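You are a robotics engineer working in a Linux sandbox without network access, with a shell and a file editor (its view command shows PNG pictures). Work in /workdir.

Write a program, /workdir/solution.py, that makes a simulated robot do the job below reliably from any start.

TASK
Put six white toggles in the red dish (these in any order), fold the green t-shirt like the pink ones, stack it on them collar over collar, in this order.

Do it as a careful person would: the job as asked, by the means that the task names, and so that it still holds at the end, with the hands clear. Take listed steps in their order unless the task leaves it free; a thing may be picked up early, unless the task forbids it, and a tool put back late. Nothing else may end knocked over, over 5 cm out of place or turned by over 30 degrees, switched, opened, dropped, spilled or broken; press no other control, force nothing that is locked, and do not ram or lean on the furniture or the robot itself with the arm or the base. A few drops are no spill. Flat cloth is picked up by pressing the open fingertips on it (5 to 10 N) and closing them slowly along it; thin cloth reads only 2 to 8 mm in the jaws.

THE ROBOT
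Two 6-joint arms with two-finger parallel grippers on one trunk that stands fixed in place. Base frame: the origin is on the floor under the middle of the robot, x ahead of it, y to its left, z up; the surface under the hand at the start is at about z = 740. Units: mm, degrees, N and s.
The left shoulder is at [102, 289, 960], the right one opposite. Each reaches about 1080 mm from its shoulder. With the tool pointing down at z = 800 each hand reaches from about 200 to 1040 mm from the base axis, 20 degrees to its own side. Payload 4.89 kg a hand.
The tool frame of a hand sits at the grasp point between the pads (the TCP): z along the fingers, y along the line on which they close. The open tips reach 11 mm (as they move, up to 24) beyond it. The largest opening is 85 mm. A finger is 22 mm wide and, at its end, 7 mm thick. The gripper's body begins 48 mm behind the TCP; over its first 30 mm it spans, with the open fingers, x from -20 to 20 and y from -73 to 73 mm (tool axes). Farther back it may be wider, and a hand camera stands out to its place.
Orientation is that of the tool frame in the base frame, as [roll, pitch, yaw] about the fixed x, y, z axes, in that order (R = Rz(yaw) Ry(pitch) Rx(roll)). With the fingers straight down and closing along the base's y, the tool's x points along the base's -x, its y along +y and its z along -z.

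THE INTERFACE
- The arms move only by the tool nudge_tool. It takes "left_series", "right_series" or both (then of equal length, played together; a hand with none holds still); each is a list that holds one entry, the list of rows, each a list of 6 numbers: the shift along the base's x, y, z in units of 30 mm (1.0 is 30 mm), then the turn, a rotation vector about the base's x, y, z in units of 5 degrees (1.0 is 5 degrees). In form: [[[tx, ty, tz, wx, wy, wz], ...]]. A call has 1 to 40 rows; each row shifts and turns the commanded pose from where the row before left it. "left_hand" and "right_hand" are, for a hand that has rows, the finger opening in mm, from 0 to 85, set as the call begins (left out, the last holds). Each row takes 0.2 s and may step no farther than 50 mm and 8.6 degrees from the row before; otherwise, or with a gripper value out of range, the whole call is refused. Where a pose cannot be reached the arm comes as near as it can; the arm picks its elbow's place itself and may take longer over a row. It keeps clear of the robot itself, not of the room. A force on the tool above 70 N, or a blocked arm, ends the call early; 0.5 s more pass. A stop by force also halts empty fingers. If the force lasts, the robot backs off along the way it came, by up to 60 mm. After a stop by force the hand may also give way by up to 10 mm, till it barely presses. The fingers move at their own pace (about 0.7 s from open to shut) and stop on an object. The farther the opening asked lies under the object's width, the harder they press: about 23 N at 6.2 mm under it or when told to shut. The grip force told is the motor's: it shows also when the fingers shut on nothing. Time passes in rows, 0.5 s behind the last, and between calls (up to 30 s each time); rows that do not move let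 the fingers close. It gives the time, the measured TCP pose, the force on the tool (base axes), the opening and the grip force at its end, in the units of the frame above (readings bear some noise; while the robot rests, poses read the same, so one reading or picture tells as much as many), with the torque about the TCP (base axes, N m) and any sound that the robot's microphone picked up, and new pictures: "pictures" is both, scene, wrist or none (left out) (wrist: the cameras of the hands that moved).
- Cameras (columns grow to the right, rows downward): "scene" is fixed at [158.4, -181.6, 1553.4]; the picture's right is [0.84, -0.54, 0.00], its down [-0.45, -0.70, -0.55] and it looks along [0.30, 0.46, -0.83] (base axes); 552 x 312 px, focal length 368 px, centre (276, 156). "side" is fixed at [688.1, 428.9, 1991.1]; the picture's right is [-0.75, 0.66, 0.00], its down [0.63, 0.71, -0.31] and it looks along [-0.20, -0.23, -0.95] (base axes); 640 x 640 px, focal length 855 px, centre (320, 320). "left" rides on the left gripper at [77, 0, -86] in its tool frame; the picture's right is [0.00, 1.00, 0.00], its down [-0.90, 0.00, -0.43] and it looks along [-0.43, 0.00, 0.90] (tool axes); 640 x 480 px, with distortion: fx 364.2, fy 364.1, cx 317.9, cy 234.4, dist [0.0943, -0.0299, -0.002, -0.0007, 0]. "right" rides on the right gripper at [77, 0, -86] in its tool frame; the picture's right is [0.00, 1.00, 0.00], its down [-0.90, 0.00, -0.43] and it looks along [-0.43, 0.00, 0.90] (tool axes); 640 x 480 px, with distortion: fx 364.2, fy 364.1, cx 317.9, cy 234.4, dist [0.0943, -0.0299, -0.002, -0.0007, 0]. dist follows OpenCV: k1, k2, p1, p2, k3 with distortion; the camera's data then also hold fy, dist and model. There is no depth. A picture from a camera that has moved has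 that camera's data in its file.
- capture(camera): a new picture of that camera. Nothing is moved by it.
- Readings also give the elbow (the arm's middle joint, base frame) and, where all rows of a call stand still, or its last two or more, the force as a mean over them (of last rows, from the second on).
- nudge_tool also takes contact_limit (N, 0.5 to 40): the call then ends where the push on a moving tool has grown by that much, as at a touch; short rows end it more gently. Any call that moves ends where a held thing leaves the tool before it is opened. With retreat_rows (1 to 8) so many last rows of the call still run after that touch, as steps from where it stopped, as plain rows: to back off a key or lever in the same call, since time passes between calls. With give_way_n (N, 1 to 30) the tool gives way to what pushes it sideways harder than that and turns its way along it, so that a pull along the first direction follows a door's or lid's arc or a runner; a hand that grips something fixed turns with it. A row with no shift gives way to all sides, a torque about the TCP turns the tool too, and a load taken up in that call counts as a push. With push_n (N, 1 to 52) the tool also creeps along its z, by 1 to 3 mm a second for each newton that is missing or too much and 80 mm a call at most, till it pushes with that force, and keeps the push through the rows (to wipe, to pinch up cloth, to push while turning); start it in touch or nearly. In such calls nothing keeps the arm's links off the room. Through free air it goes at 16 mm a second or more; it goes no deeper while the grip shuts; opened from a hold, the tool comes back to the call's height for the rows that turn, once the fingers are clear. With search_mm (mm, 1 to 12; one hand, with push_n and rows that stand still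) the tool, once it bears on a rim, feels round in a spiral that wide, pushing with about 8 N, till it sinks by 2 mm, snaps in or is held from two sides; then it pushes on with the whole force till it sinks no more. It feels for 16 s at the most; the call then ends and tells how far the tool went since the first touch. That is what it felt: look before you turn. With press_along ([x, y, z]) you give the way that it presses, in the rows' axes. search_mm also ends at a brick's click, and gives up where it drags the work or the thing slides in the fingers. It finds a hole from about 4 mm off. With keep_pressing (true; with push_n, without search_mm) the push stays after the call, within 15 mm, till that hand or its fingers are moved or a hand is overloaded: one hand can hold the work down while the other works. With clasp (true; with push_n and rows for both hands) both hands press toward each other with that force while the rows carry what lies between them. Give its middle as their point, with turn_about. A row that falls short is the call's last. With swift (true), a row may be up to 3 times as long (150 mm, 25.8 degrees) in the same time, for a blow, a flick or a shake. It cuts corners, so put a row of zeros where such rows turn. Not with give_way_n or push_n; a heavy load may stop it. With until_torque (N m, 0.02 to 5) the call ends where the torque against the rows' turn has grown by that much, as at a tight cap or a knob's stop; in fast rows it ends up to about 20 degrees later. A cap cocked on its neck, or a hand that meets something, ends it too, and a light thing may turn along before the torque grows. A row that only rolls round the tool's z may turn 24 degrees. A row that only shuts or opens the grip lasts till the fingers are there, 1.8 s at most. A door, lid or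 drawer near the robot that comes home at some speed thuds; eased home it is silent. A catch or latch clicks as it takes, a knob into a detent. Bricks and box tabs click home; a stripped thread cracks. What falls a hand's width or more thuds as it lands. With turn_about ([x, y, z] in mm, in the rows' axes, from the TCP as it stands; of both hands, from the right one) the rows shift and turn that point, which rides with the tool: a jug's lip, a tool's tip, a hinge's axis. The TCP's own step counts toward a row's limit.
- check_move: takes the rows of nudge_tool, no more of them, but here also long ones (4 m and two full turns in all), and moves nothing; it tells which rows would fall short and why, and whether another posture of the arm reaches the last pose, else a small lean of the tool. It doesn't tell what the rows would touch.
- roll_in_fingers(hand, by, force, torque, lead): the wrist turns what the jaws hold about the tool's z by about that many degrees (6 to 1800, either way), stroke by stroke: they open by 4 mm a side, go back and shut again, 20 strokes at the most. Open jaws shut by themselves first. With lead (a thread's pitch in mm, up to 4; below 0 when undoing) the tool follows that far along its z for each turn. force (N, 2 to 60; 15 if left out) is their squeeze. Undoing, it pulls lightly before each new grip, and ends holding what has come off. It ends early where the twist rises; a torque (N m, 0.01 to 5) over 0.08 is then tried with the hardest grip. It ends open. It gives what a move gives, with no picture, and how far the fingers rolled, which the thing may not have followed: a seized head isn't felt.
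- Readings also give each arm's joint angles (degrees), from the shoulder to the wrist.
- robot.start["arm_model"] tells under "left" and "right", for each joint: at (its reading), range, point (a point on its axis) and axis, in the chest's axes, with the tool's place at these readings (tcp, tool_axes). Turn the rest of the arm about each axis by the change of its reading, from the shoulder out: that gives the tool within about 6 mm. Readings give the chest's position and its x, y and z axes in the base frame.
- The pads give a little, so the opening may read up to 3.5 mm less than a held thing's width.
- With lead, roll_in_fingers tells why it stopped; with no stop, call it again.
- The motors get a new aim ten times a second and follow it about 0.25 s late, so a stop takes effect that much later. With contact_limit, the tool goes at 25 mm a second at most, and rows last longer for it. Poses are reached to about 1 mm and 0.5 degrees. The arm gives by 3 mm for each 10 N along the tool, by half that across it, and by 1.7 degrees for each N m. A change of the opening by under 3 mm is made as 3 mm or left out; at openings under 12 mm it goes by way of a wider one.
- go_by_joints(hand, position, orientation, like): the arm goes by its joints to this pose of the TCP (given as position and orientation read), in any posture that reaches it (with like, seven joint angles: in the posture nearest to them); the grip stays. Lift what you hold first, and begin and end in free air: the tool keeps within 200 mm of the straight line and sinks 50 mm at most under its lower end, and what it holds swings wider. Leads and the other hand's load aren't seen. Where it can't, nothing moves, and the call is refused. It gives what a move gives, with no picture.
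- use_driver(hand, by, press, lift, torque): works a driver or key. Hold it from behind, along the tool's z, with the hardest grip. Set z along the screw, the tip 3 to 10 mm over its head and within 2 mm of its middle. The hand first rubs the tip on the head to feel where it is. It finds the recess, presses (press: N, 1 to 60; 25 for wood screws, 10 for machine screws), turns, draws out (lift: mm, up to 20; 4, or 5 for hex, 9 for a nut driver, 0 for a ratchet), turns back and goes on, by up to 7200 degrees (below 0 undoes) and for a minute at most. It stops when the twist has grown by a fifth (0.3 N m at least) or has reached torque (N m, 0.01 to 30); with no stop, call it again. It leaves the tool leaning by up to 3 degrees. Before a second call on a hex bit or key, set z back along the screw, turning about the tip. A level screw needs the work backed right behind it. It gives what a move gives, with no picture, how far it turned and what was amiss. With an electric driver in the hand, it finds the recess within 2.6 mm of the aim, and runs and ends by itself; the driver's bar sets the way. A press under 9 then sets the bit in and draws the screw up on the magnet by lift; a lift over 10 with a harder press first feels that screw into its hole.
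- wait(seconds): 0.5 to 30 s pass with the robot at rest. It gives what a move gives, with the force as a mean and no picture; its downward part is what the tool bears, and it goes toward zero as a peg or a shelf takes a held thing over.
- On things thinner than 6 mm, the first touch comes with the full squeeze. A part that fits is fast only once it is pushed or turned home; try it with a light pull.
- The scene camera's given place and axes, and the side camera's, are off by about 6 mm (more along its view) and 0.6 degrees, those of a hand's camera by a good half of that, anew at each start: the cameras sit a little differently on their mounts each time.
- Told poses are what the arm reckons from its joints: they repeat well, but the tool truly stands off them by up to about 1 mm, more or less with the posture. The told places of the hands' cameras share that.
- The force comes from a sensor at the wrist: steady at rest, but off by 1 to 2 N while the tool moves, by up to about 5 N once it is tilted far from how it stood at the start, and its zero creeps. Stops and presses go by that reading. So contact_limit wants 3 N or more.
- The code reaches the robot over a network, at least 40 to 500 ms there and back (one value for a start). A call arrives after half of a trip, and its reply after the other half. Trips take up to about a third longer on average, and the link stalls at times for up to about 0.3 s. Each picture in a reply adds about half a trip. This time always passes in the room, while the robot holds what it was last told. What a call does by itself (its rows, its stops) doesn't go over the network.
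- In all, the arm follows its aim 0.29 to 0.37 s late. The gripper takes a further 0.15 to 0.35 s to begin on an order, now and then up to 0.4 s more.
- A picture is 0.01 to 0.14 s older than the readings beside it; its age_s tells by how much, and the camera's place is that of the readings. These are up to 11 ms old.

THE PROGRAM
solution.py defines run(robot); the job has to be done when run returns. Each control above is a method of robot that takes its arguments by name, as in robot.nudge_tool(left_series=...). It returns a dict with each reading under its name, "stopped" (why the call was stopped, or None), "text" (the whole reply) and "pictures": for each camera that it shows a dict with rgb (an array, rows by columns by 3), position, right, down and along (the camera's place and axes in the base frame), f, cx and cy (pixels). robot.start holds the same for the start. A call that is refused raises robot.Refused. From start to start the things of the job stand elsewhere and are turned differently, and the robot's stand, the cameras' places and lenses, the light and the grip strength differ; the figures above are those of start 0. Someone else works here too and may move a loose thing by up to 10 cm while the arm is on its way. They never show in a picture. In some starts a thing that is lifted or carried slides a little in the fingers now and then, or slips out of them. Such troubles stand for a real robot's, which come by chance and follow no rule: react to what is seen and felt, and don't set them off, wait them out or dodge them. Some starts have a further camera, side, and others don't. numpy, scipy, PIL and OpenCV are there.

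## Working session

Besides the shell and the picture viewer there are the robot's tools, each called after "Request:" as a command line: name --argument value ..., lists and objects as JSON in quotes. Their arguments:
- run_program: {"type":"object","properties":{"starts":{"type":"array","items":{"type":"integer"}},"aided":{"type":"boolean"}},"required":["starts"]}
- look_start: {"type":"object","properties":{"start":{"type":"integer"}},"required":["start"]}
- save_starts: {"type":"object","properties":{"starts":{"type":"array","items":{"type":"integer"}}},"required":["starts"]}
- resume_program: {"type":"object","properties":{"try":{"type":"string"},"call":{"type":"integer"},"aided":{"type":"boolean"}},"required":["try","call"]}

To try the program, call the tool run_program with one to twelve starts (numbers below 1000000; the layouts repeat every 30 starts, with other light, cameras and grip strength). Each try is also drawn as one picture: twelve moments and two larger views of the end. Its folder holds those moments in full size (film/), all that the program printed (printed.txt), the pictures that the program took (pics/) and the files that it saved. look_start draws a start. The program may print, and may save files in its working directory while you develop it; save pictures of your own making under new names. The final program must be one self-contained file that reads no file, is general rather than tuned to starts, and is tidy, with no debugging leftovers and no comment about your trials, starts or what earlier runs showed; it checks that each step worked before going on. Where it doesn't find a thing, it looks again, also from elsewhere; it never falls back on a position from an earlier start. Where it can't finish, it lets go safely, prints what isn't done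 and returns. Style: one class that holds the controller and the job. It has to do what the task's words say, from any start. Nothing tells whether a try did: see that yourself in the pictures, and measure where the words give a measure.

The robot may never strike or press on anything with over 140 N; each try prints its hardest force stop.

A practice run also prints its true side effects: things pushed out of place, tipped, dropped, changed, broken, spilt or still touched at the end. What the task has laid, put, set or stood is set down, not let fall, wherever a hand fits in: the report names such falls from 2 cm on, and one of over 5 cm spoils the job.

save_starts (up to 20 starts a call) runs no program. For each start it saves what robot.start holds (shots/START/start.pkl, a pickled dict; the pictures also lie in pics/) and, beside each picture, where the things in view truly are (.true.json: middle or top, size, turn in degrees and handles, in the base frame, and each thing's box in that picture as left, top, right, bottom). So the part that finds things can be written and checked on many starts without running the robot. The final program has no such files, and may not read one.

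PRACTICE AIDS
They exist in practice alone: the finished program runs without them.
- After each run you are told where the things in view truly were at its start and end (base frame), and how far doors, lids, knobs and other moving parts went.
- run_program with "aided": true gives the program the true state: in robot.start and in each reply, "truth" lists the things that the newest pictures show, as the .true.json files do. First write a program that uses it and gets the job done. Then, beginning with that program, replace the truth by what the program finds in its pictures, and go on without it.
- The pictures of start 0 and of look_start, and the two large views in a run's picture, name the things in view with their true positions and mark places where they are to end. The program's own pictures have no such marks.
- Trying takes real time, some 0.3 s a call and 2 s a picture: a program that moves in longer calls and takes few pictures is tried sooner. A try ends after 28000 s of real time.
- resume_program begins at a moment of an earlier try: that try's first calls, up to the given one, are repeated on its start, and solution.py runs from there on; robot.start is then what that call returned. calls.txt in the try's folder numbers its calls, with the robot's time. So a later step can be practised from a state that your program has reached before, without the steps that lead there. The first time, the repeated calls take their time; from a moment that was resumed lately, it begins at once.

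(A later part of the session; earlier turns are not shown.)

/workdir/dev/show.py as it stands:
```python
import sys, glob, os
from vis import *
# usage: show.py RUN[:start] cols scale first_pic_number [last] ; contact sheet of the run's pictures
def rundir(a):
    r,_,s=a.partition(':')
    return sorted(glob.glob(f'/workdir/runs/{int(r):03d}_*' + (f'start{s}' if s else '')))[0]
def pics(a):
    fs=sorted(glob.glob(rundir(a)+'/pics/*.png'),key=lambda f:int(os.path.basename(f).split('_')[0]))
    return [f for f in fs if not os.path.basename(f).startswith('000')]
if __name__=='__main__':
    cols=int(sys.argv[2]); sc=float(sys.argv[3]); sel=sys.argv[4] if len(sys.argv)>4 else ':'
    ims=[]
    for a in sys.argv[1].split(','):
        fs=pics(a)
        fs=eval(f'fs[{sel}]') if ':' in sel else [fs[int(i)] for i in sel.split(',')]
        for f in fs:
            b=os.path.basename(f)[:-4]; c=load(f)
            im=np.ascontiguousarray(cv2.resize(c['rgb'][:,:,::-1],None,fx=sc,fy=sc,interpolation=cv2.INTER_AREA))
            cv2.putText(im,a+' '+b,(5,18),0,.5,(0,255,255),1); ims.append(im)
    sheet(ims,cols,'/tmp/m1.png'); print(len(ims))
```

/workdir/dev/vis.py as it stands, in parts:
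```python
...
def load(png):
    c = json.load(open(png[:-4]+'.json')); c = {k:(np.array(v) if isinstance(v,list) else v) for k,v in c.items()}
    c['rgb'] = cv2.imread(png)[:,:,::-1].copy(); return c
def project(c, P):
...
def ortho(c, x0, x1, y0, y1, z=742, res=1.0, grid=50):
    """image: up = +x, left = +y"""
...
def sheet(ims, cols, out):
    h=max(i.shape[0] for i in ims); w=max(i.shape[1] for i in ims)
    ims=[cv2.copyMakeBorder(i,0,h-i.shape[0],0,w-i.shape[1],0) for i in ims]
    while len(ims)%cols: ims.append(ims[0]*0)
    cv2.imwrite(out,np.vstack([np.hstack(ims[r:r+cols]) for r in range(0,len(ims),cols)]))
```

Request:
run_program --starts '[44,30,49,48,46,42]'

```text
start 44: the program ran to its end; ended at 330 s after 139 calls; force stops 0; side effects: none; picture: runs/014_start44/film.png
truly, at the start (base frame, mm): white toggle middle [598.0, 183.0, 752.0], turned -106.0 degrees; red dish middle [744.0, 500.0, 757.0], turned -180.0 degrees; white toggle middle [574.0, -74.0, 749.0], turned -158.0 degrees; white toggle middle [455.0, 180.0, 752.0], turned -70.0 degrees; white toggle middle [591.0, 37.0, 752.0], turned -48.0 degrees; white toggle middle [665.0, 110.0, 752.0], turned -160.0 degrees; white toggle middle [541.0, 111.0, 752.0], turned -4.0 degrees; green t-shirt middle [595.0, 110.0, 742.0], its own corners (two of the hem, then the upper outer ends) [[390.0, -41.0, 742.0], [390.0, 260.0, 743.0], [696.0, 340.0, 743.0], [696.0, -120.0, 743.0]], the middle of its top edge [775.0, 110.0, 742.0], 100% lying open; folded pink t-shirt middle [507.0, 444.0, 770.0], turned -84.0 degrees; folded pink t-shirt middle [503.0, 439.0, 750.0], turned -87.0 degrees; brown mailer left inner wall middle [505.0, -201.0, 741.0], turned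 to 0.0 degrees (shut 90.0, open 0.0); brown mailer left wall top middle [505.0, -235.0, 741.0], turned to 0.0 degrees (shut 90.0, open 0.0); brown mailer left outer wall middle [505.0, -270.0, 741.0], turned to -0.0 degrees (shut 90.0, open 0.0); brown mailer left back ear middle [592.0, -280.0, 741.0], turned to 0.0 degrees (shut 90.0, open 0.0); brown mailer left lid wing middle [680.0, -290.0, 741.0], turned to 0.0 degrees (shut 90.0, open 0.0); brown mailer left front ear middle [418.0, -280.0, 741.0], turned to -0.0 degrees (shut 90.0, open 0.0)
truly, at the end (base frame, mm): white toggle middle [702.0, 474.0, 753.0], turned -3.0 degrees; red dish middle [744.0, 500.0, 757.0], turned -180.0 degrees; white toggle middle [702.0, 529.0, 753.0], turned -3.0 degrees; white toggle middle [789.0, 474.0, 753.0], turned 0.0 degrees; white toggle middle [786.0, 527.0, 753.0], turned -1.0 degrees; white toggle middle [745.0, 476.0, 753.0], turned 0.0 degrees; white toggle middle [745.0, 530.0, 753.0], turned 0.0 degrees; green t-shirt middle [500.0, 444.0, 790.0], its own corners (two of the hem, then the upper outer ends) [[574.0, 508.0, 789.0], [570.0, 387.0, 787.0], [527.0, 478.0, 787.0], [534.0, 419.0, 791.0]], the middle of its top edge [603.0, 469.0, 784.0], 31% lying open; folded pink t-shirt middle [506.0, 472.0, 770.0], turned -86.0 degrees; folded pink t-shirt middle [502.0, 454.0, 750.0], turned -87.0 degrees; brown mailer left front ear middle [418.0, -280.0, 741.0], turned to -0.0 degrees (shut 90.0, open 0.0); brown mailer front wall middle [417.0, -390.0, 741.0], turned to 0.0 degrees (shut 90.0, open 0.0); brown mailer left outer wall middle [505.0, -270.0, 741.0], turned to -0.0 degrees (shut 90.0, open 0.0); brown mailer middle [505.0, -390.0, 741.0], turned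 -90.0 degrees; brown mailer left wall top middle [505.0, -235.0, 741.0], turned to 0.0 degrees (shut 90.0, open 0.0); brown mailer left inner wall middle [505.0, -201.0, 741.0], turned to 0.0 degrees (shut 90.0, open 0.0)
truly, parts that move: brown mailer left inner wall turns from 90 (shut) to 0 (open) degrees: 0 at the start, 0 to 0 on the way, 0 at the end; brown mailer left wall top turns from 90 (shut) to 0 (open) degrees: 0 at the start, 0 to 0 on the way, 0 at the end; brown mailer left outer wall turns from 90 (shut) to 0 (open) degrees: -0 at the start, -0 to -0 on the way, -0 at the end; brown mailer left back ear turns from 90 (shut) to 0 (open) degrees: 0 at the start, 0 to 0 on the way, 0 at the end; brown mailer left lid wing turns from 90 (shut) to 0 (open) degrees: 0 at the start, 0 to 0 on the way, 0 at the end; brown mailer left front ear turns from 90 (shut) to 0 (open) degrees: -0 at the start, -0 to -0 on the way, -0 at the end; brown mailer front wall turns from 90 (shut) to 0 (open) degrees: 0 at the start, 0 to 0 on the way, 0 at the end; brown mailer back wall turns from 90 (shut) to 0 (open) degrees: -0 at the start, -0 to -0 on the way, -0 at the end

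start 30: the program ran to its end; ended at 293 s after 140 calls; force stops 0; side effects: none; picture: runs/014_start30/film.png
truly, at the start (base frame, mm): white toggle middle [515.0, 110.0, 752.0], turned -160.0 degrees; red dish middle [621.0, 434.0, 757.0], turned -89.0 degrees; white toggle middle [445.0, 40.0, 752.0], turned -50.0 degrees; white toggle middle [309.0, 50.0, 752.0], turned -131.0 degrees; white toggle middle [301.0, 175.0, 752.0], turned -87.0 degrees; white toggle middle [464.0, 182.0, 752.0], turned -108.0 degrees; white toggle middle [385.0, 115.0, 752.0], turned -10.0 degrees; green t-shirt middle [445.0, 110.0, 742.0], its own corners (two of the hem, then the upper outer ends) [[240.0, -41.0, 742.0], [240.0, 261.0, 743.0], [546.0, 340.0, 743.0], [546.0, -120.0, 743.0]], the middle of its top edge [625.0, 110.0, 742.0], 100% lying open; folded pink t-shirt middle [353.0, 443.0, 770.0], turned -82.0 degrees; folded pink t-shirt middle [348.0, 439.0, 750.0], turned -84.0 degrees; brown mailer left inner wall middle [355.0, -201.0, 741.0], turned to 0.0 degrees (shut 90.0, open 0.0); brown mailer left lid wing middle [530.0, -290.0, 741.0], turned to 0.0 degrees (shut 90.0, open 0.0); brown mailer left back ear middle [442.0, -280.0, 741.0], turned to 0.0 degrees (shut 90.0, open 0.0); brown mailer left wall top middle [355.0, -235.0, 741.0], turned to 0.0 degrees (shut 90.0, open 0.0); brown mailer left outer wall middle [355.0, -270.0, 741.0], turned to -0.0 degrees (shut 90.0, open 0.0)
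truly, at the end (base frame, mm): white toggle middle [589.0, 477.0, 753.0], turned -83.0 degrees; red dish middle [621.0, 434.0, 757.0], turned -89.0 degrees; white toggle middle [638.0, 479.0, 753.0], turned -91.0 degrees; white toggle middle [593.0, 389.0, 753.0], turned -86.0 degrees; white toggle middle [645.0, 389.0, 753.0], turned -86.0 degrees; white toggle middle [590.0, 434.0, 753.0], turned -86.0 degrees; white toggle middle [640.0, 436.0, 753.0], turned -86.0 degrees; green t-shirt middle [444.0, 63.0, 742.0], its own corners (two of the hem, then the upper outer ends) [[242.0, -83.0, 742.0], [240.0, 214.0, 742.0], [547.0, 292.0, 742.0], [541.0, -158.0, 741.0]], the middle of its top edge [623.0, 61.0, 742.0], 100% lying open; brown mailer left lid wing middle [530.0, -290.0, 741.0], turned to 0.0 degrees (shut 90.0, open 0.0); brown mailer left back ear middle [442.0, -280.0, 741.0], turned to 0.0 degrees (shut 90.0, open 0.0); brown mailer left inner wall middle [355.0, -201.0, 741.0], turned to 0.0 degrees (shut 90.0, open 0.0); brown mailer left wall top middle [355.0, -235.0, 741.0], turned to 0.0 degrees (shut 90.0, open 0.0); brown mailer left front ear middle [268.0, -280.0, 741.0], turned to -0.0 degrees (shut 90.0, open 0.0); brown mailer left outer wall middle [355.0, -270.0, 741.0], turned to -0.0 degrees (shut 90.0, open 0.0); brown mailer lid middle [529.0, -390.0, 741.0], turned to -0.0 degrees (shut 90.0, open 0.0); brown mailer tuck flap middle [612.0, -390.0, 741.0], turned to -0.0 degrees (shut 90.0, open 0.0)
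truly, parts that move: brown mailer left inner wall turns from 90 (shut) to 0 (open) degrees: 0 at the start, 0 to 0 on the way, 0 at the end; brown mailer left lid wing turns from 90 (shut) to 0 (open) degrees: 0 at the start, 0 to 0 on the way, 0 at the end; brown mailer left back ear turns from 90 (shut) to 0 (open) degrees: 0 at the start, 0 to 0 on the way, 0 at the end; brown mailer left wall top turns from 90 (shut) to 0 (open) degrees: 0 at the start, 0 to 0 on the way, 0 at the end; brown mailer left outer wall turns from 90 (shut) to 0 (open) degrees: -0 at the start, -0 to -0 on the way, -0 at the end; brown mailer lid turns from 90 (shut) to 0 (open) degrees: -0 at the start, -0 to -0 on the way, -0 at the end; brown mailer left front ear turns from 90 (shut) to 0 (open) degrees: -0 at the start, -0 to -0 on the way, -0 at the end; brown mailer back wall turns from 90 (shut) to 0 (open) degrees: -0 at the start, -0 to -0 on the way, -0 at the end
the cloth was not caught

start 49: the program ran to its end; ended at 315 s after 137 calls; force stops 0; side effects: none; picture: runs/014_start49/film.png
truly, at the start (base frame, mm): white toggle middle [665.0, 260.0, 752.0], turned -160.0 degrees; red dish middle [783.0, 594.0, 757.0], turned -176.0 degrees; white toggle middle [458.0, 327.0, 752.0], turned -66.0 degrees; white toggle middle [456.0, 199.0, 752.0], turned -119.0 degrees; white toggle middle [535.0, 265.0, 752.0], turned -10.0 degrees; white toggle middle [595.0, 190.0, 752.0], turned -50.0 degrees; white toggle middle [605.0, 335.0, 752.0], turned -105.0 degrees; green t-shirt middle [595.0, 260.0, 742.0], its own corners (two of the hem, then the upper outer ends) [[390.0, 109.0, 742.0], [390.0, 410.0, 743.0], [696.0, 490.0, 743.0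], [696.0, 30.0, 743.0]], the middle of its top edge [775.0, 260.0, 742.0], 100% lying open; brown mailer left inner wall middle [505.0, -51.0, 741.0], turned to 0.0 degrees (shut 90.0, open 0.0); brown mailer left wall top middle [505.0, -85.0, 741.0], turned to 0.0 degrees (shut 90.0, open 0.0); folded pink t-shirt middle [518.0, 585.0, 770.0], turned -81.0 degrees; brown mailer left outer wall middle [505.0, -120.0, 741.0], turned to -0.0 degrees (shut 90.0, open 0.0); brown mailer left back ear middle [592.0, -130.0, 741.0], turned to 0.0 degrees (shut 90.0, open 0.0); folded pink t-shirt middle [514.0, 580.0, 750.0], turned -83.0 degrees; brown mailer left lid wing middle [680.0, -140.0, 741.0], turned to 0.0 degrees (shut 90.0, open 0.0); brown mailer left front ear middle [418.0, -130.0, 741.0], turned to -0.0 degrees (shut 90.0, open 0.0)
truly, at the end (base frame, mm): white toggle middle [741.0, 560.0, 753.0], turned 7.0 degrees; red dish middle [783.0, 594.0, 757.0], turned -176.0 degrees; white toggle middle [741.0, 614.0, 753.0], turned 4.0 degrees; white toggle middle [831.0, 572.0, 753.0], turned 7.0 degrees; white toggle middle [821.0, 621.0, 753.0], turned 2.0 degrees; white toggle middle [786.0, 570.0, 753.0], turned 1.0 degrees; white toggle middle [781.0, 619.0, 753.0], turned 2.0 degrees; green t-shirt middle [510.0, 577.0, 788.0], its own corners (two of the hem, then the upper outer ends) [[581.0, 652.0, 790.0], [596.0, 538.0, 780.0], [505.0, 591.0, 785.0], [543.0, 551.0, 793.0]], the middle of its top edge [608.0, 600.0, 783.0], 28% lying open; folded pink t-shirt middle [510.0, 630.0, 770.0], turned -81.0 degrees; folded pink t-shirt middle [510.0, 603.0, 750.0], turned -83.0 degrees; brown mailer right front ear middle [418.0, -350.0, 741.0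], turned to -0.0 degrees (shut 90.0, open 0.0); brown mailer front wall middle [417.0, -240.0, 741.0], turned to 0.0 degrees (shut 90.0, open 0.0); brown mailer right outer wall middle [505.0, -360.0, 741.0], turned to -0.0 degrees (shut 90.0, open 0.0); brown mailer right wall top middle [505.0, -395.0, 741.0], turned to 0.0 degrees (shut 90.0, open 0.0); brown mailer middle [505.0, -240.0, 741.0], turned -90.0 degrees; brown mailer right inner wall middle [505.0, -429.0, 741.0], turned to 0.0 degrees (shut 90.0, open 0.0)
truly, parts that move: brown mailer left inner wall turns from 90 (shut) to 0 (open) degrees: 0 at the start, 0 to 0 on the way, 0 at the end; brown mailer left wall top turns from 90 (shut) to 0 (open) degrees: 0 at the start, 0 to 0 on the way, 0 at the end; brown mailer left outer wall turns from 90 (shut) to 0 (open) degrees: -0 at the start, -0 to -0 on the way, -0 at the end; brown mailer left back ear turns from 90 (shut) to 0 (open) degrees: 0 at the start, 0 to 0 on the way, 0 at the end; brown mailer left lid wing turns from 90 (shut) to 0 (open) degrees: 0 at the start, 0 to 0 on the way, 0 at the end; brown mailer left front ear turns from 90 (shut) to 0 (open) degrees: -0 at the start, -0 to -0 on the way, -0 at the end; brown mailer front wall turns from 90 (shut) to 0 (open) degrees: 0 at the start, 0 to 0 on the way, 0 at the end; brown mailer right back ear turns from 90 (shut) to 0 (open) degrees: 0 at the start, 0 to 0 on the way, 0 at the end

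start 48: the program ran to its end; ended at 233 s after 103 calls; force stops 0; side effects: none; picture: runs/014_start48/film.png
truly, at the start (base frame, mm): white toggle middle [435.0, 315.0, 752.0], turned -10.0 degrees; red dish middle [746.0, 630.0, 757.0], turned -152.0 degrees; white toggle middle [355.0, 388.0, 752.0], turned -70.0 degrees; white toggle middle [505.0, 385.0, 752.0], turned -105.0 degrees; white toggle middle [565.0, 310.0, 752.0], turned -160.0 degrees; white toggle middle [495.0, 240.0, 752.0], turned -50.0 degrees; white toggle middle [365.0, 250.0, 752.0], turned -125.0 degrees; green t-shirt middle [495.0, 310.0, 742.0], its own corners (two of the hem, then the upper outer ends) [[290.0, 159.0, 742.0], [290.0, 461.0, 743.0], [596.0, 540.0, 743.0], [596.0, 80.0, 743.0]], the middle of its top edge [675.0, 310.0, 742.0], 100% lying open; folded pink t-shirt middle [416.0, 637.0, 770.0], turned -93.0 degrees; folded pink t-shirt middle [410.0, 630.0, 750.0], turned -96.0 degrees; brown mailer left inner wall middle [405.0, -1.0, 741.0], turned to 0.0 degrees (shut 90.0, open 0.0); brown mailer left wall top middle [405.0, -35.0, 741.0], turned to 0.0 degrees (shut 90.0, open 0.0); brown mailer left outer wall middle [405.0, -70.0, 741.0], turned to -0.0 degrees (shut 90.0, open 0.0); brown mailer left back ear middle [492.0, -80.0, 741.0], turned to 0.0 degrees (shut 90.0, open 0.0); brown mailer left lid wing middle [580.0, -90.0, 741.0], turned to 0.0 degrees (shut 90.0, open 0.0); brown mailer left front ear middle [318.0, -80.0, 741.0], turned to -0.0 degrees (shut 90.0, open 0.0)
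truly, at the end (base frame, mm): white toggle middle [718.0, 588.0, 753.0], turned -151.0 degrees; red dish middle [746.0, 630.0, 757.0], turned -152.0 degrees; white toggle middle [695.0, 633.0, 753.0], turned -153.0 degrees; white toggle middle [797.0, 631.0, 753.0], turned -154.0 degrees; white toggle middle [772.0, 674.0, 753.0], turned -149.0 degrees; white toggle middle [758.0, 609.0, 753.0], turned -154.0 degrees; white toggle middle [732.0, 657.0, 753.0], turned -152.0 degrees; green t-shirt middle [490.0, 305.0, 744.0], its own corners (two of the hem, then the upper outer ends) [[294.0, 223.0, 752.0], [285.0, 431.0, 742.0], [592.0, 512.0, 743.0], [579.0, 321.0, 758.0]], the middle of its top edge [671.0, 282.0, 742.0], 83% lying open; folded pink t-shirt middle [416.0, 637.0, 770.0], turned -93.0 degrees; folded pink t-shirt middle [410.0, 630.0, 750.0], turned -96.0 degrees; brown mailer left inner wall middle [405.0, -1.0, 741.0], turned to 0.0 degrees (shut 90.0, open 0.0)
truly, parts that move: brown mailer left inner wall turns from 90 (shut) to 0 (open) degrees: 0 at the start, 0 to 0 on the way, 0 at the end; brown mailer left wall top turns from 90 (shut) to 0 (open) degrees: 0 at the start, 0 to 0 on the way, 0 at the end; brown mailer left outer wall turns from 90 (shut) to 0 (open) degrees: -0 at the start, -0 to -0 on the way, -0 at the end; brown mailer left back ear turns from 90 (shut) to 0 (open) degrees: 0 at the start, 0 to 0 on the way, 0 at the end; brown mailer left lid wing turns from 90 (shut) to 0 (open) degrees: 0 at the start, 0 to 0 on the way, 0 at the end; brown mailer left front ear turns from 90 (shut) to 0 (open) degrees: -0 at the start, -0 to -0 on the way, -0 at the end; brown mailer right wall top turns from 90 (shut) to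 0 (open) degrees: 0 at the start, 0 to 0 on the way, 0 at the end; brown mailer right outer wall turns from 90 (shut) to 0 (open) degrees: -0 at the start, -0 to -0 on the way, -0 at the end
the fingers found nothing to press on

start 46: the program ran to its end; ended at 252 s after 118 calls; force stops 0; side effects: none; picture: runs/014_start46/film.png
truly, at the start (base frame, mm): white toggle middle [515.0, 50.0, 752.0], turned -125.0 degrees; red dish middle [867.0, 429.0, 757.0], turned -135.0 degrees; white toggle middle [655.0, 185.0, 752.0], turned -105.0 degrees; white toggle middle [505.0, 187.0, 752.0], turned -71.0 degrees; white toggle middle [585.0, 115.0, 752.0], turned -10.0 degrees; white toggle middle [715.0, 110.0, 752.0], turned -160.0 degrees; white toggle middle [641.0, 36.0, 752.0], turned -58.0 degrees; green t-shirt middle [645.0, 110.0, 742.0], its own corners (two of the hem, then the upper outer ends) [[440.0, -41.0, 742.0], [440.0, 260.0, 743.0], [746.0, 340.0, 743.0], [746.0, -120.0, 743.0]], the middle of its top edge [825.0, 110.0, 742.0], 100% lying open; folded pink t-shirt middle [541.0, 444.0, 770.0], turned -93.0 degrees; folded pink t-shirt middle [535.0, 437.0, 750.0], turned -96.0 degrees; brown mailer left inner wall middle [555.0, -201.0, 741.0], turned to 0.0 degrees (shut 90.0, open 0.0); brown mailer left wall top middle [555.0, -235.0, 741.0], turned to 0.0 degrees (shut 90.0, open 0.0); brown mailer left outer wall middle [555.0, -270.0, 741.0], turned to -0.0 degrees (shut 90.0, open 0.0); brown mailer left back ear middle [642.0, -280.0, 741.0], turned to 0.0 degrees (shut 90.0, open 0.0); brown mailer left front ear middle [468.0, -280.0, 741.0], turned to -0.0 degrees (shut 90.0, open 0.0); brown mailer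 left lid wing middle [730.0, -290.0, 741.0], turned to 0.0 degrees (shut 90.0, open 0.0)
truly, at the end (base frame, mm): white toggle middle [854.0, 384.0, 753.0], turned -141.0 degrees; red dish middle [867.0, 429.0, 757.0], turned -135.0 degrees; white toggle middle [818.0, 422.0, 753.0], turned -138.0 degrees; white toggle middle [911.0, 440.0, 753.0], turned -134.0 degrees; white toggle middle [874.0, 479.0, 753.0], turned -144.0 degrees; white toggle middle [505.0, 187.0, 752.0], turned -71.0 degrees; white toggle middle [641.0, 36.0, 752.0], turned -58.0 degrees; green t-shirt middle [645.0, 110.0, 742.0], its own corners (two of the hem, then the upper outer ends) [[440.0, -41.0, 742.0], [440.0, 260.0, 743.0], [746.0, 340.0, 743.0], [746.0, -121.0, 743.0]], the middle of its top edge [825.0, 110.0, 742.0], 100% lying open; folded pink t-shirt middle [535.0, 437.0, 750.0], turned -96.0 degrees; folded pink t-shirt middle [541.0, 444.0, 770.0], turned -93.0 degrees; brown mailer left front ear middle [468.0, -280.0, 741.0], turned to -0.0 degrees (shut 90.0, open 0.0); brown mailer front wall middle [467.0, -390.0, 741.0], turned to 0.0 degrees (shut 90.0, open 0.0); brown mailer left outer wall middle [555.0, -270.0, 741.0], turned to -0.0 degrees (shut 90.0, open 0.0); brown mailer middle [555.0, -390.0, 741.0], turned -90.0 degrees; brown mailer left wall top middle [555.0, -235.0, 741.0], turned to 0.0 degrees (shut 90.0, open 0.0); brown mailer right front ear middle [468.0, -500.0, 741.0], turned to -0.0 degrees (shut 90.0, open 0.0)
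truly, parts that move: brown mailer left inner wall turns from 90 (shut) to 0 (open) degrees: 0 at the start, 0 to 0 on the way, 0 at the end; brown mailer left wall top turns from 90 (shut) to 0 (open) degrees: 0 at the start, 0 to 0 on the way, 0 at the end; brown mailer left outer wall turns from 90 (shut) to 0 (open) degrees: -0 at the start, -0 to -0 on the way, -0 at the end; brown mailer left back ear turns from 90 (shut) to 0 (open) degrees: 0 at the start, 0 to 0 on the way, 0 at the end; brown mailer left front ear turns from 90 (shut) to 0 (open) degrees: -0 at the start, -0 to -0 on the way, -0 at the end; brown mailer left lid wing turns from 90 (shut) to 0 (open) degrees: 0 at the start, 0 to 0 on the way, 0 at the end; brown mailer front wall turns from 90 (shut) to 0 (open) degrees: 0 at the start, 0 to 0 on the way, 0 at the end; brown mailer back wall turns from 90 (shut) to 0 (open) degrees: -0 at the start, -0 to -0 on the way, -0 at the end
not all toggles are in the dish

start 42: the program ran to its end; ended at 343 s after 136 calls; force stops 0; side effects: none; picture: runs/014_start42/film.png
truly, at the start (base frame, mm): white toggle middle [415.0, 441.0, 749.0], turned -66.0 degrees; red dish middle [699.0, 635.0, 757.0], turned 167.0 degrees; white toggle middle [495.0, 190.0, 752.0], turned -50.0 degrees; white toggle middle [505.0, 335.0, 752.0], turned -105.0 degrees; white toggle middle [365.0, 200.0, 752.0], turned -125.0 degrees; white toggle middle [565.0, 260.0, 752.0], turned -160.0 degrees; white toggle middle [440.0, 266.0, 752.0], turned -3.0 degrees; green t-shirt middle [495.0, 260.0, 742.0], its own corners (two of the hem, then the upper outer ends) [[290.0, 109.0, 742.0], [290.0, 411.0, 743.0], [596.0, 490.0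, 743.0], [596.0, 30.0, 743.0]], the middle of its top edge [675.0, 260.0, 742.0], 100% lying open; folded pink t-shirt middle [391.0, 604.0, 770.0], turned -86.0 degrees; folded pink t-shirt middle [387.0, 597.0, 750.0], turned -89.0 degrees; brown mailer left lid wing middle [580.0, -140.0, 741.0], turned to 0.0 degrees (shut 90.0, open 0.0); brown mailer left back ear middle [492.0, -130.0, 741.0], turned to 0.0 degrees (shut 90.0, open 0.0); brown mailer left inner wall middle [405.0, -51.0, 741.0], turned to 0.0 degrees (shut 90.0, open 0.0); brown mailer left wall top middle [405.0, -85.0, 741.0], turned to 0.0 degrees (shut 90.0, open 0.0); brown mailer left outer wall middle [405.0, -120.0, 741.0], turned to -0.0 degrees (shut 90.0, open 0.0); brown mailer lid middle [579.0, -240.0, 741.0], turned to -0.0 degrees (shut 90.0, open 0.0)
truly, at the end (base frame, mm): white toggle middle [648.0, 614.0, 753.0], turned -10.0 degrees; red dish middle [699.0, 635.0, 757.0], turned 167.0 degrees; white toggle middle [661.0, 666.0, 753.0], turned -20.0 degrees; white toggle middle [736.0, 598.0, 753.0], turned -13.0 degrees; white toggle middle [748.0, 646.0, 753.0], turned -12.0 degrees; white toggle middle [692.0, 609.0, 753.0], turned -13.0 degrees; white toggle middle [704.0, 657.0, 753.0], turned -13.0 degrees; green t-shirt middle [377.0, 602.0, 791.0], its own corners (two of the hem, then the upper outer ends) [[444.0, 673.0, 787.0], [443.0, 536.0, 789.0], [411.0, 635.0, 787.0], [408.0, 569.0, 791.0]], the middle of its top edge [484.0, 630.0, 782.0], 32% lying open; folded pink t-shirt middle [391.0, 604.0, 770.0], turned -86.0 degrees; folded pink t-shirt middle [387.0, 597.0, 750.0], turned -89.0 degrees; brown mailer right outer wall middle [405.0, -360.0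, 741.0], turned to -0.0 degrees (shut 90.0, open 0.0); brown mailer right wall top middle [405.0, -395.0, 741.0], turned to 0.0 degrees (shut 90.0, open 0.0); brown mailer right back ear middle [492.0, -350.0, 741.0], turned to 0.0 degrees (shut 90.0, open 0.0); brown mailer middle [405.0, -240.0, 741.0], turned -90.0 degrees; brown mailer right inner wall middle [405.0, -429.0, 741.0], turned to 0.0 degrees (shut 90.0, open 0.0); brown mailer right front ear middle [318.0, -350.0, 741.0], turned to -0.0 degrees (shut 90.0, open 0.0)
truly, parts that move: brown mailer left lid wing turns from 90 (shut) to 0 (open) degrees: 0 at the start, 0 to 0 on the way, 0 at the end; brown mailer left back ear turns from 90 (shut) to 0 (open) degrees: 0 at the start, 0 to 0 on the way, 0 at the end; brown mailer left inner wall turns from 90 (shut) to 0 (open) degrees: 0 at the start, 0 to 0 on the way, 0 at the end; brown mailer left wall top turns from 90 (shut) to 0 (open) degrees: 0 at the start, 0 to 0 on the way, 0 at the end; brown mailer left outer wall turns from 90 (shut) to 0 (open) degrees: -0 at the start, -0 to -0 on the way, -0 at the end; brown mailer lid turns from 90 (shut) to 0 (open) degrees: -0 at the start, -0 to -0 on the way, -0 at the end; brown mailer right outer wall turns from 90 (shut) to 0 (open) degrees: -0 at the start, -0 to -0 on the way, -0 at the end; brown mailer right back ear turns from 90 (shut) to 0 (open) degrees: 0 at the start, 0 to 0 on the way, 0 at the end
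```

```bash
cd /workdir/runs; ls -l --time-style=full-iso 014*/solution.py 014*/log.txt | awk '{print $7,$9}'; for s in 30 48; do echo == $s; head -1 014_start$s/log.txt; grep SURVEY 014_start$s/log.txt; awk '/^SHIRT/{f=1} f' 014_start$s/log.txt | cut -c1-230 | head -16; done; echo == 46; grep -E "SURVEY|TOG|DISH" 014_start46/log.txt | cut -c1-160 | head -24
```

```text
17:08:23.949179022 014_start30/log.txt
17:02:37.303936157 014_start30/solution.py
17:13:07.577166284 014_start42/log.txt
17:02:36.381594996 014_start42/solution.py
17:13:07.905166270 014_start44/log.txt
17:02:36.582163046 014_start44/solution.py
17:06:13.217184893 014_start46/log.txt
17:02:37.430235498 014_start46/solution.py
17:07:16.269182061 014_start48/log.txt
17:02:37.125019033 014_start48/solution.py
17:13:43.733164661 014_start49/log.txt
17:02:35.597184727 014_start49/solution.py
== 30
/workdir/runs/014_start30 30
SURVEY [-1.8, 6.9, 3.6] 587.7 [[430.7, 95.5], -0.2, 399.1, 458.7] [[615.6, 436.4], 0.8, 129.3, 159.9] [[345.4, 442.0], 6.8, 191.5, 180.3]
SHIRT [[431.4, 103.5], -0.2, 392.8, 452.2] area 127844
  244.7 6 85  l [429.1, 103.5, 1135.5, 0.0, -13.2, -0.3] F [-0.1, -0.5, 0.1] w 85.0 0.0 
SHIRT [[431.0, 102.8], -0.2, 392.9, 451.9] area 127812
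  250.0 15 34.0  l [534.5, -126.4, 744.2, 0.1, -0.1, -0.0] F [0.1, 0.2, -0.5] w 33.9 0.1 r [248.2, -41.0, 743.9, 0.0, -0.0, 0.0] F [-1.2, 0.0, -1.3] w 34.3 0.0 
  251.5 3 None {'push_n': 6.0} l [534.8, -127.0, 741.3, 0.1, -0.0, 0.1] F [-0.8, 0.4, 8.2] w 34.3 1.0 r [248.4, -40.0, 740.8, 0.0, 0.2, 0.5] F [-0.9, 0.2, 8.2] w 34.6 0.9 
  253.8 3 0 {'push_n': 6.0} l [534.9, -126.7, 742.3, -0.4, 0.2, 0.2] F [1.5, 1.2, 5.7] w 2.1 27.0 r [249.2, -39.9, 742.1, -0.5, -0.1, 0.4] F [-0.4, 1.9, 6.8] w 0.0 21.8 
  254.9 1 None  l [534.9, -126.6, 742.5, -0.4, 0.0, 0.2] F [0.4, 0.6, 2.3] w 2.1 26.4 r [248.4, -41.1, 742.6, -0.5, -0.1, 0.1] F [-1.1, 1.0, 0.5] w 0.0 21.9 
  256.4 1 30  l [534.3, -126.4, 742.1, 0.1, -0.0, 0.3] F [0.2, 0.0, 0.8] w 30.1 0.1 r [248.3, -41.2, 742.7, -0.5, -0.1, 0.1] F [-1.1, 0.4, -0.7] w 30.1 0.1 
  258.1 4 None  l [534.5, -126.5, 792.1, 0.1, 0.1, 0.2] F [0.1, 0.2, -0.8] w 30.1 0.0 r [248.3, -41.5, 792.6, -0.5, -0.1, 0.2] F [-0.5, 0.1, -1.1] w 30.1 0.2 
  262.0 15 85  l [429.5, 102.6, 1135.1, -0.5, -12.8, 0.0] F [-0.1, -0.3, 0.1] w 84.7 0.0 r [419.4, -329.4, 1000.0, 0.1, 0.1, 0.0] F [-0.7, 0.2, -1.2] w 85.0 0.1 
SHIRT [[430.5, 88.0], -0.2, 391.8, 445.5] area 126535
  267.3 15 34.0  l [531.0, -136.0, 744.1, -0.1, -0.3, -0.2] F [0.1, 0.6, -0.3] w 33.9 0.2 r [247.6, -55.8, 743.8, -0.0, -0.0, -0.2] F [-1.5, -0.3, -0.5] w 34.3 0.2 
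  268.8 3 None {'push_n': 6.0} l [531.0, -136.5, 741.4, -0.1, -0.2, -0.1] F [-1.5, 1.3, 8.5] w 34.3 1.2 r [248.0, -55.0, 741.1, 0.1, 0.1, 0.1] F [-2.1, -0.1, 6.0] w 35.3 0.8 
  271.1 3 0 {'push_n': 6.0} l [531.0, -136.5, 742.4, -0.1, -0.1, 0.0] F [0.1, 1.6, 6.1] w 2.1 26.8 r [248.3, -54.2, 742.1, 0.1, -0.1, -0.1] F [-1.0, 1.0, 6.4] w 0.0 21.5 
  272.2 1 None  l [530.9, -136.5, 742.9, -0.1, -0.2, 0.0] F [0.2, 0.2, 1.1] w 2.1 26.8 r [247.6, -55.5, 742.5, 0.1, -0.2, -0.2] F [-1.5, 0.6, 0.8] w 0.0 21.3 
  274.1 1 30  l [530.9, -136.4, 742.9, -0.1, -0.2, 0.0] F [0.2, 0.1, -0.3] w 30.1 0.1 r [247.6, -55.4, 742.7, 0.1, -0.2, -0.2] F [-1.7, 0.1, -0.6] w 30.1 0.0 
== 48
/workdir/runs/014_start48 48
SURVEY [5.3, -0.2, 0.2] 784.4 [[489.7, 310.4], 0.0, 393.4, 452.4] [[746.4, 630.2], 28.5, 159.7, 129.5] [[414.6, 633.3], -4.2, 187.7, 176.6]
SHIRT [[484.3, 310.7], 0.0, 391.5, 451.2] area 126864
  190.0 6 85  l [482.0, 311.0, 1135.3, -0.2, -12.8, 0.2] F [-0.1, -0.8, -0.9] w 85.3 0.1 
SHIRT [[484.2, 310.4], 0.0, 391.5, 451.8] area 126917
  195.7 15 34.0  l [585.6, 81.4, 744.3, -0.4, -0.0, -0.2] F [-0.4, 0.0, 0.6] w 34.0 0.1 r [302.2, 165.9, 744.9, 0.0, -0.0, 0.0] F [-0.6, -0.5, 0.7] w 34.0 0.0 
  197.2 3 None {'push_n': 6.0} l [585.7, 81.1, 740.9, -0.3, 0.1, -0.0] F [-1.3, 0.1, 6.6] w 34.4 0.1 r [302.1, 166.8, 740.9, 0.0, -0.0, 0.2] F [-1.6, 0.1, 7.1] w 34.0 0.8 
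  199.6 3 0 {'push_n': 6.0} l [586.8, 81.6, 742.2, -0.3, 0.1, 0.1] F [-1.0, 0.4, 5.1] w 2.0 34.4 r [302.7, 166.9, 742.0, 0.1, -0.0, 0.3] F [-1.0, 1.7, 7.3] w 2.0 34.7 
  209.8 42 None  l [585.5, 303.8, 756.7, 0.1, -0.1, -0.2] F [0.2, 0.0, 0.1] w 2.0 34.8 r [301.9, 217.0, 754.5, 0.1, -0.1, -0.0] F [-0.2, -0.2, 0.3] w 2.0 35.4 
  211.4 1 24  l [585.4, 303.8, 756.6, 0.1, -0.1, -0.2] F [0.1, -0.2, 0.2] w 23.9 0.1 r [301.9, 216.8, 754.4, 0.1, 0.2, -0.4] F [-0.5, -0.3, 0.7] w 23.9 0.0 
  213.7 7 None  l [585.6, 357.3, 758.3, 0.1, -0.1, -0.2] F [0.3, -0.4, 0.0] w 23.9 0.1 r [302.6, 258.4, 757.1, 0.1, -0.1, -0.0] F [-0.7, -0.7, 0.2] w 23.9 0.1 
  218.7 20 85  l [482.9, 311.9, 1135.6, 0.1, -12.7, -0.0] F [0.0, -1.0, -0.9] w 85.3 0.0 r [419.0, -329.6, 1000.4, -0.4, 0.0, 0.2] F [-1.1, 0.3, -0.2] w 85.3 0.1 
SHIRT [[479.0, 345.1], 1.5, 391.6, 321.7] area 98997
  225.0 23 34.0  l [581.5, 506.2, 835.0, 1.5, -0.4, 0.1] F [0.1, 0.3, 0.3] w 34.4 0.0 r [294.9, 421.3, 830.2, 1.5, -0.1, -0.3] F [-0.9, -0.2, 1.2] w 34.0 0.0 
  226.6 3 None {'push_n': 6.0} l [581.2, 506.2, 829.5, 1.5, -0.4, 0.1] F [0.0, 0.1, 0.5] w 34.4 0.0 r [295.5, 421.7, 826.3, 1.5, -0.1, -0.1] F [-0.8, 0.0, 0.6] w 34.0 0.1 
  228.1 3 None {'push_n': 6.0} l [581.2, 506.2, 823.2, 1.5, -0.4, 0.1] F [0.2, 0.0, 0.4] w 34.4 0.1 r [295.4, 421.7, 819.2, 1.5, -0.1, -0.1] F [-0.9, 0.3, 0.9] w 34.0 0.0 
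  229.6 3 None {'push_n': 6.0} l [581.1, 506.1, 817.2, 1.5, -0.4, 0.1] F [-0.2, 0.1, 0.5] w 34.4 0.0 r [295.5, 421.5, 814.0, 1.5, -0.1, -0.1] F [-0.8, 0.0, 0.6] w 34.0 0.1 
  231.2 3 None {'push_n': 6.0} l [581.2, 506.1, 811.4, 1.5, -0.4, 0.1] F [0.2, 0.1, 0.6] w 34.4 0.2 r [295.5, 421.7, 807.4, 1.5, -0.1, -0.1] F [-0.7, -0.2, 1.8] w 34.0 0.0 
== 46
SURVEY [2.2, 2.2, 3.5] 582.9 [[641.5, 106.5], 0.0, 396.6, 457.2] [[866.2, 427.8], -45.0, 129.2, 158.6] [[539.0, 439.1], -4.2, 188.4, 176.8]
TOG [([516.0, 48.0], -35), ([501.0, 185.0], 20), ([640.0, 31.0], 33), ([585.0, 109.0], 79), ([653.0, 185.0], -13), ([717.0, 112.0], -68)]
DISH [[866.9, 428.6], 45.0, 159.5, 129.6] 0
TOG [([585.0, 111.0], 81), ([645.0, 32.0], 1), ([658.0, 183.0], -8)]
TOG [([516.0, 47.0], -34), ([501.0, 185.0], 21), ([640.0, 31.0], 31), ([585.0, 109.0], 80), ([717.0, 112.0], -70)]
DISH [[866.9, 428.6], 45.0, 159.4, 129.4] 433
TOG [([638.0, 31.0], 35), ([715.0, 106.0], -66), ([586.0, 112.0], 89)]
TOG [([516.0, 47.0], -34), ([501.0, 185.0], 19), ([640.0, 31.0], 31), ([585.0, 109.0], 81)]
DISH [[866.8, 428.6], 45.0, 159.4, 129.5] 873
TOG [([643.0, 35.0], 31), ([586.0, 116.0], 81), ([514.0, 50.0], -35), ([494.0, 191.0], 71)]
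TOG [([516.0, 48.0], -34), ([502.0, 185.0], 19), ([640.0, 32.0], 32)]
DISH [[866.9, 428.6], 45.0, 159.5, 129.6] 1355
TOG [([515.0, 53.0], -10)]
TOG [([648.0, 32.0], 27), ([508.0, 189.0], 21), ([518.0, 48.0], -22)]
TOG [([502.0, 185.0], 18), ([639.0, 31.0], 31)]
DISH [[867.0, 428.6], 45.0, 159.3, 129.5] 1456
TOG []
TOG [([502.0, 185.0], 20), ([640.0, 31.0], 32)]
DISH [[867.0, 428.6], 45.0, 159.4, 129.5] 1454
TOG []
TOG [([643.0, 33.0], 33), ([501.0, 185.0], 19)]
DISH [[866.8, 428.6], 45.0, 159.4, 129.6] 1475
TOG []
TOG [([501.0, 184.0], 20), ([640.0, 31.0], 30)]
```

```bash
cd /workdir/runs; for s in 44 49 42; do echo == $s; awk '/^SHIRT/{f=1} f' 014_start$s/log.txt | grep -E "SHIRT|PILE|STACK| 0 \{" | sed -E 's/F \[[^]]*\]//g' | cut -c1-190; done; cd ../dev; python3 - <<'EOF'
from vis import *
from show import *
ims=[]
for r in ('14:44','14:49','14:42'):
    fs=pics(r)
    for f in fs[-8:]:
        c=load(f); p=c['position']
        if 'scene' in f:
            q=project(c,load(fs[-2])['position']*[1,1,0]+[0,-60,800]).astype(int)
            if f!=fs[-1]: ims.append(cv2.resize(np.pad(c['rgb'][:,:,::-1],((60,60),(60,60),(0,0)))[q[1]+10:q[1]+110,q[0]+10:q[0]+110],None,fx=3,fy=3,interpolation=cv2.INTER_CUBIC))
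        elif f==fs[-2]: ims.append(ortho(c,p[0]-135,p[0]+135,p[1]-170,p[1]+118,790,0.9,50))
        elif c['down'][0]>0.5: ims.append(ortho(c,p[0]-110,p[0]+170,p[1]-140,p[1]+140,752,0.9,50))
    while len(ims)%6: ims.append(ims[0]*0)
sheet(ims,6,'/tmp/m1.png')
EOF
```

```text
== 44
SHIRT [[583.4, 111.5], -0.2, 391.4, 451.2] area 127092
SHIRT [[583.6, 110.9], -0.2, 391.4, 449.9] area 126923
  211.0 3 0 {'push_n': 6.0} l [685.6, -118.3, 742.3, -0.2, -0.1, 0.1]  w 2.4 21.0 r [400.5, -31.6, 742.2, -0.1, 0.1, 0.4]  w 3.6 20.9 
SHIRT [[583.6, 160.4], -0.2, 392.3, 315.2] area 96900
  236.0 3 0 {'push_n': 6.0} l [692.1, 319.8, 742.2, -0.3, -0.1, -0.1]  w 2.0 20.6 r [402.2, 239.5, 742.4, -0.1, 0.2, -0.1]  w 2.4 20.8 
SHIRT [[580.1, 111.3], 0.0, 389.4, 185.9] area 68441
  262.7 3 0 {'push_n': 6.0} l [757.6, 177.3, 744.0, -90.0, -3.1, 0.2]  w 4.4 20.5 r [757.2, 46.2, 743.9, 89.9, -2.8, 0.1]  w 4.4 20.5 
PILE [[506.8, 444.4], 4.8, 188.9, 174.6]
SHIRT [[474.7, 121.2], 1.2, 203.0, 190.8] area 36028
SHIRT [[526.1, 172.8], 5.0, 203.4, 189.6] area 35541
  310.2 3 0 {'push_n': 8.0} l [520.5, 252.8, 747.3, 4.7, 0.3, -0.3]  w 5.6 20.6 
STACK [[508.2, 449.2], 9.2, 201.2, 186.9] area 34289
== 49
SHIRT [[584.5, 257.0], 0.0, 392.2, 452.3] area 127240
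SHIRT [[584.3, 257.9], -0.2, 391.8, 452.1] area 127231
  195.1 3 0 {'push_n': 6.0} l [687.9, 27.6, 742.2, -0.2, 0.2, -0.0]  w 1.6 31.2 r [402.0, 114.6, 743.2, -0.3, -0.1, 0.3]  w 3.2 30.5 
SHIRT [[579.4, 232.9], 1.0, 392.3, 319.2] area 98909
  223.2 3 0 {'push_n': 6.0} l [683.0, 394.6, 742.2, 1.1, 0.2, 0.0]  w 2.4 31.3 r [397.2, 310.1, 743.0, 1.1, 0.0, -0.1]  w 3.6 30.9 
SHIRT [[576.8, 180.8], 0.5, 391.8, 180.7] area 65733
  248.4 3 0 {'push_n': 6.0} l [763.6, 243.6, 743.7, -89.5, -3.2, -0.2]  w 3.2 30.7 r [754.0, 121.7, 744.3, 90.4, -2.9, 0.2]  w 3.2 30.8 
PILE [[515.8, 584.3], 8.5, 189.1, 174.4]
SHIRT [[484.4, 186.3], -1.0, 193.8, 179.3] area 33053
SHIRT [[556.0, 309.0], 6.8, 195.5, 178.0] area 32662
  296.3 3 0 {'push_n': 8.0} l [546.0, 381.9, 746.9, 6.6, 0.3, -0.3]  w 8.0 8.0 
STACK [[515.6, 583.5], 9.5, 192.5, 176.9] area 30381
== 42
SHIRT [[484.9, 260.9], -0.2, 392.6, 452.7] area 127805
SHIRT [[484.4, 260.9], -0.2, 392.6, 452.8] area 127887
  216.7 3 0 {'push_n': 6.0} l [586.6, 30.9, 742.1, -0.2, 0.2, 0.1]  w 1.9 38.4 r [301.8, 119.0, 742.7, -0.5, -0.1, 0.2]  w 2.7 38.3 
SHIRT [[482.8, 311.6], -0.2, 393.6, 315.5] area 96936
  243.1 3 0 {'push_n': 6.0} l [592.0, 468.8, 742.3, -0.3, 0.1, -0.2]  w 1.9 38.0 r [300.3, 390.1, 742.3, -0.4, -0.4, 0.1]  w 1.9 37.4 
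SHIRT [[480.2, 261.1], -1.0, 389.7, 186.3] area 67650
  271.5 3 0 {'push_n': 6.0} l [657.9, 322.8, 744.3, -90.8, -2.8, 0.1]  w 4.2 37.8 r [658.3, 196.2, 744.1, 88.9, -3.0, 0.2]  w 4.2 37.6 
PILE [[388.6, 602.8], 2.8, 189.8, 174.9]
SHIRT [[368.2, 268.6], -1.5, 210.8, 194.6] area 37144
SHIRT [[397.6, 328.7], 3.5, 210.6, 194.7] area 37058
  322.2 3 0 {'push_n': 8.0} l [394.2, 411.9, 748.2, 3.2, -0.0, 0.2]  w 6.1 20.8 
STACK [[388.0, 599.6], 5.2, 208.2, 199.1] area 37341
```

View /tmp/m1.png

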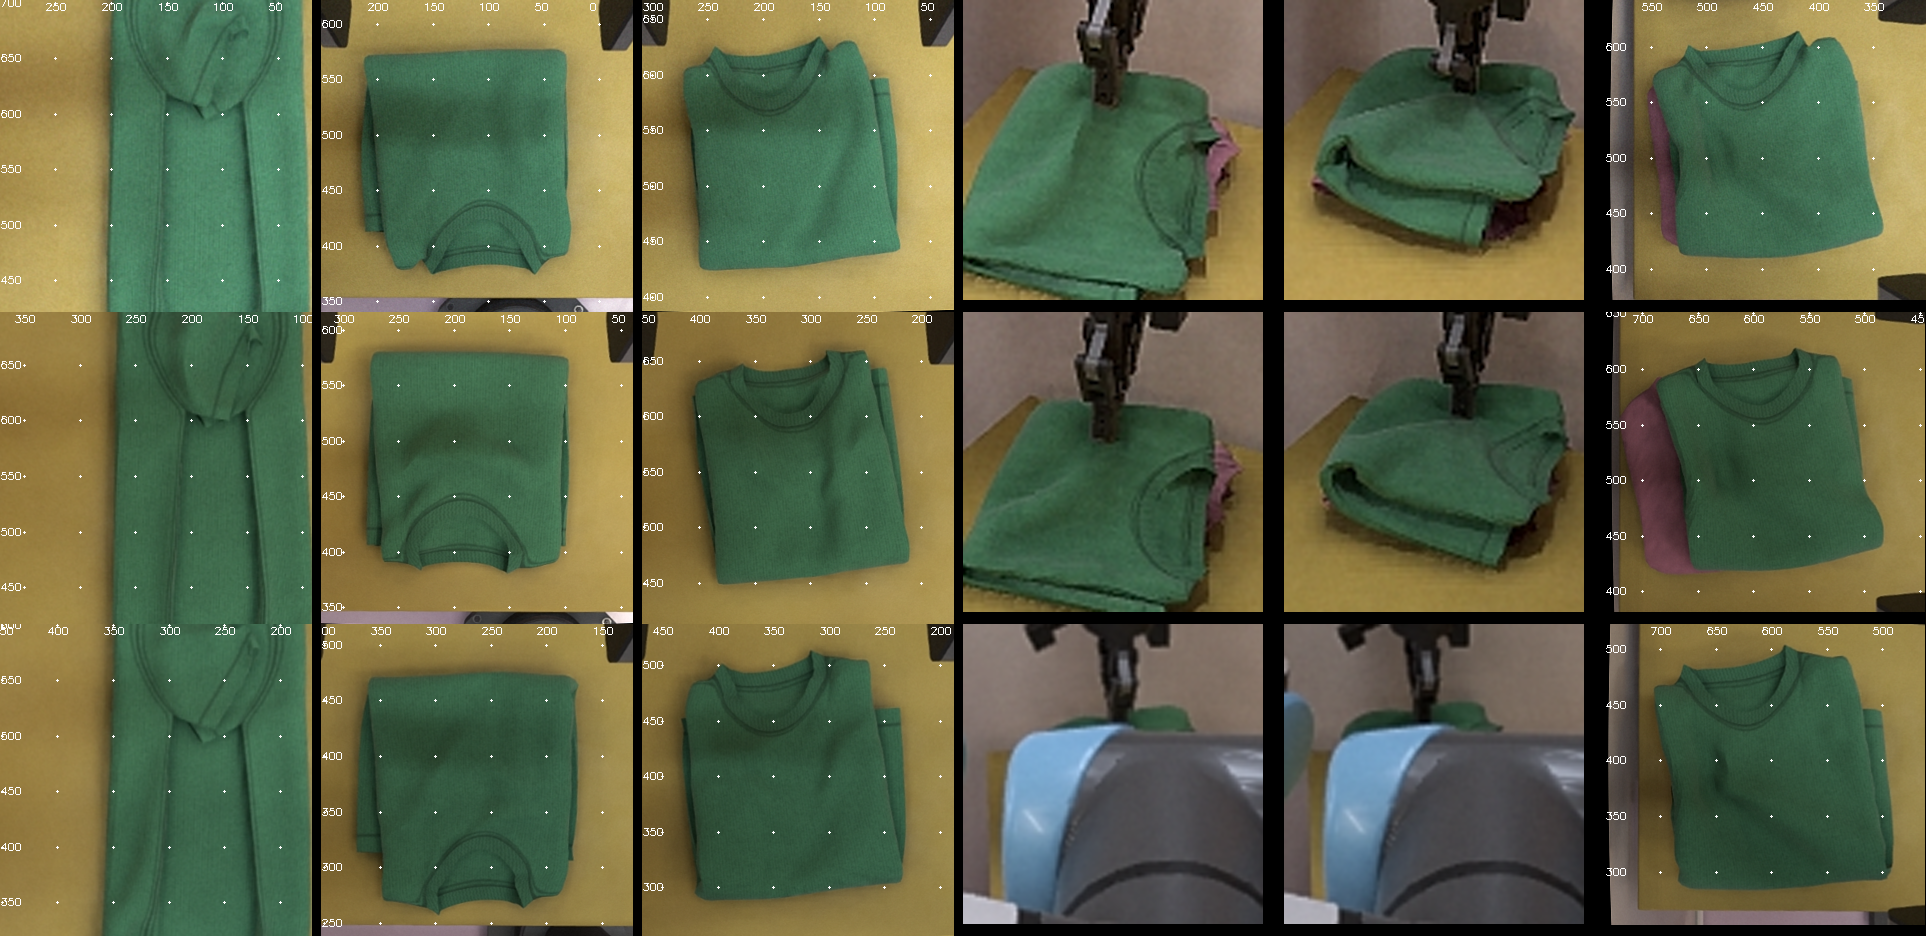

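```bash
cd /workdir/dev; python3 - <<'EOF'
from vis import *
from show import *
ims=[]
for f in pics('8'):
    c=load(f); im=c['rgb'][:,:,::-1]
    if 'right' in f: ims.append(np.ascontiguousarray(cv2.resize(im[::-1,::-1][0:400,120:520],None,fx=.7,fy=.7,interpolation=cv2.INTER_AREA)))
ims.append(cv2.resize(load([f for f in pics('8') if 'left' in f][-1])['rgb'][:400,120:520,::-1],None,fx=.7,fy=.7,interpolation=cv2.INTER_AREA))
sheet(ims,6,'/tmp/m1.png')
EOF
```

```text
(no output)
```

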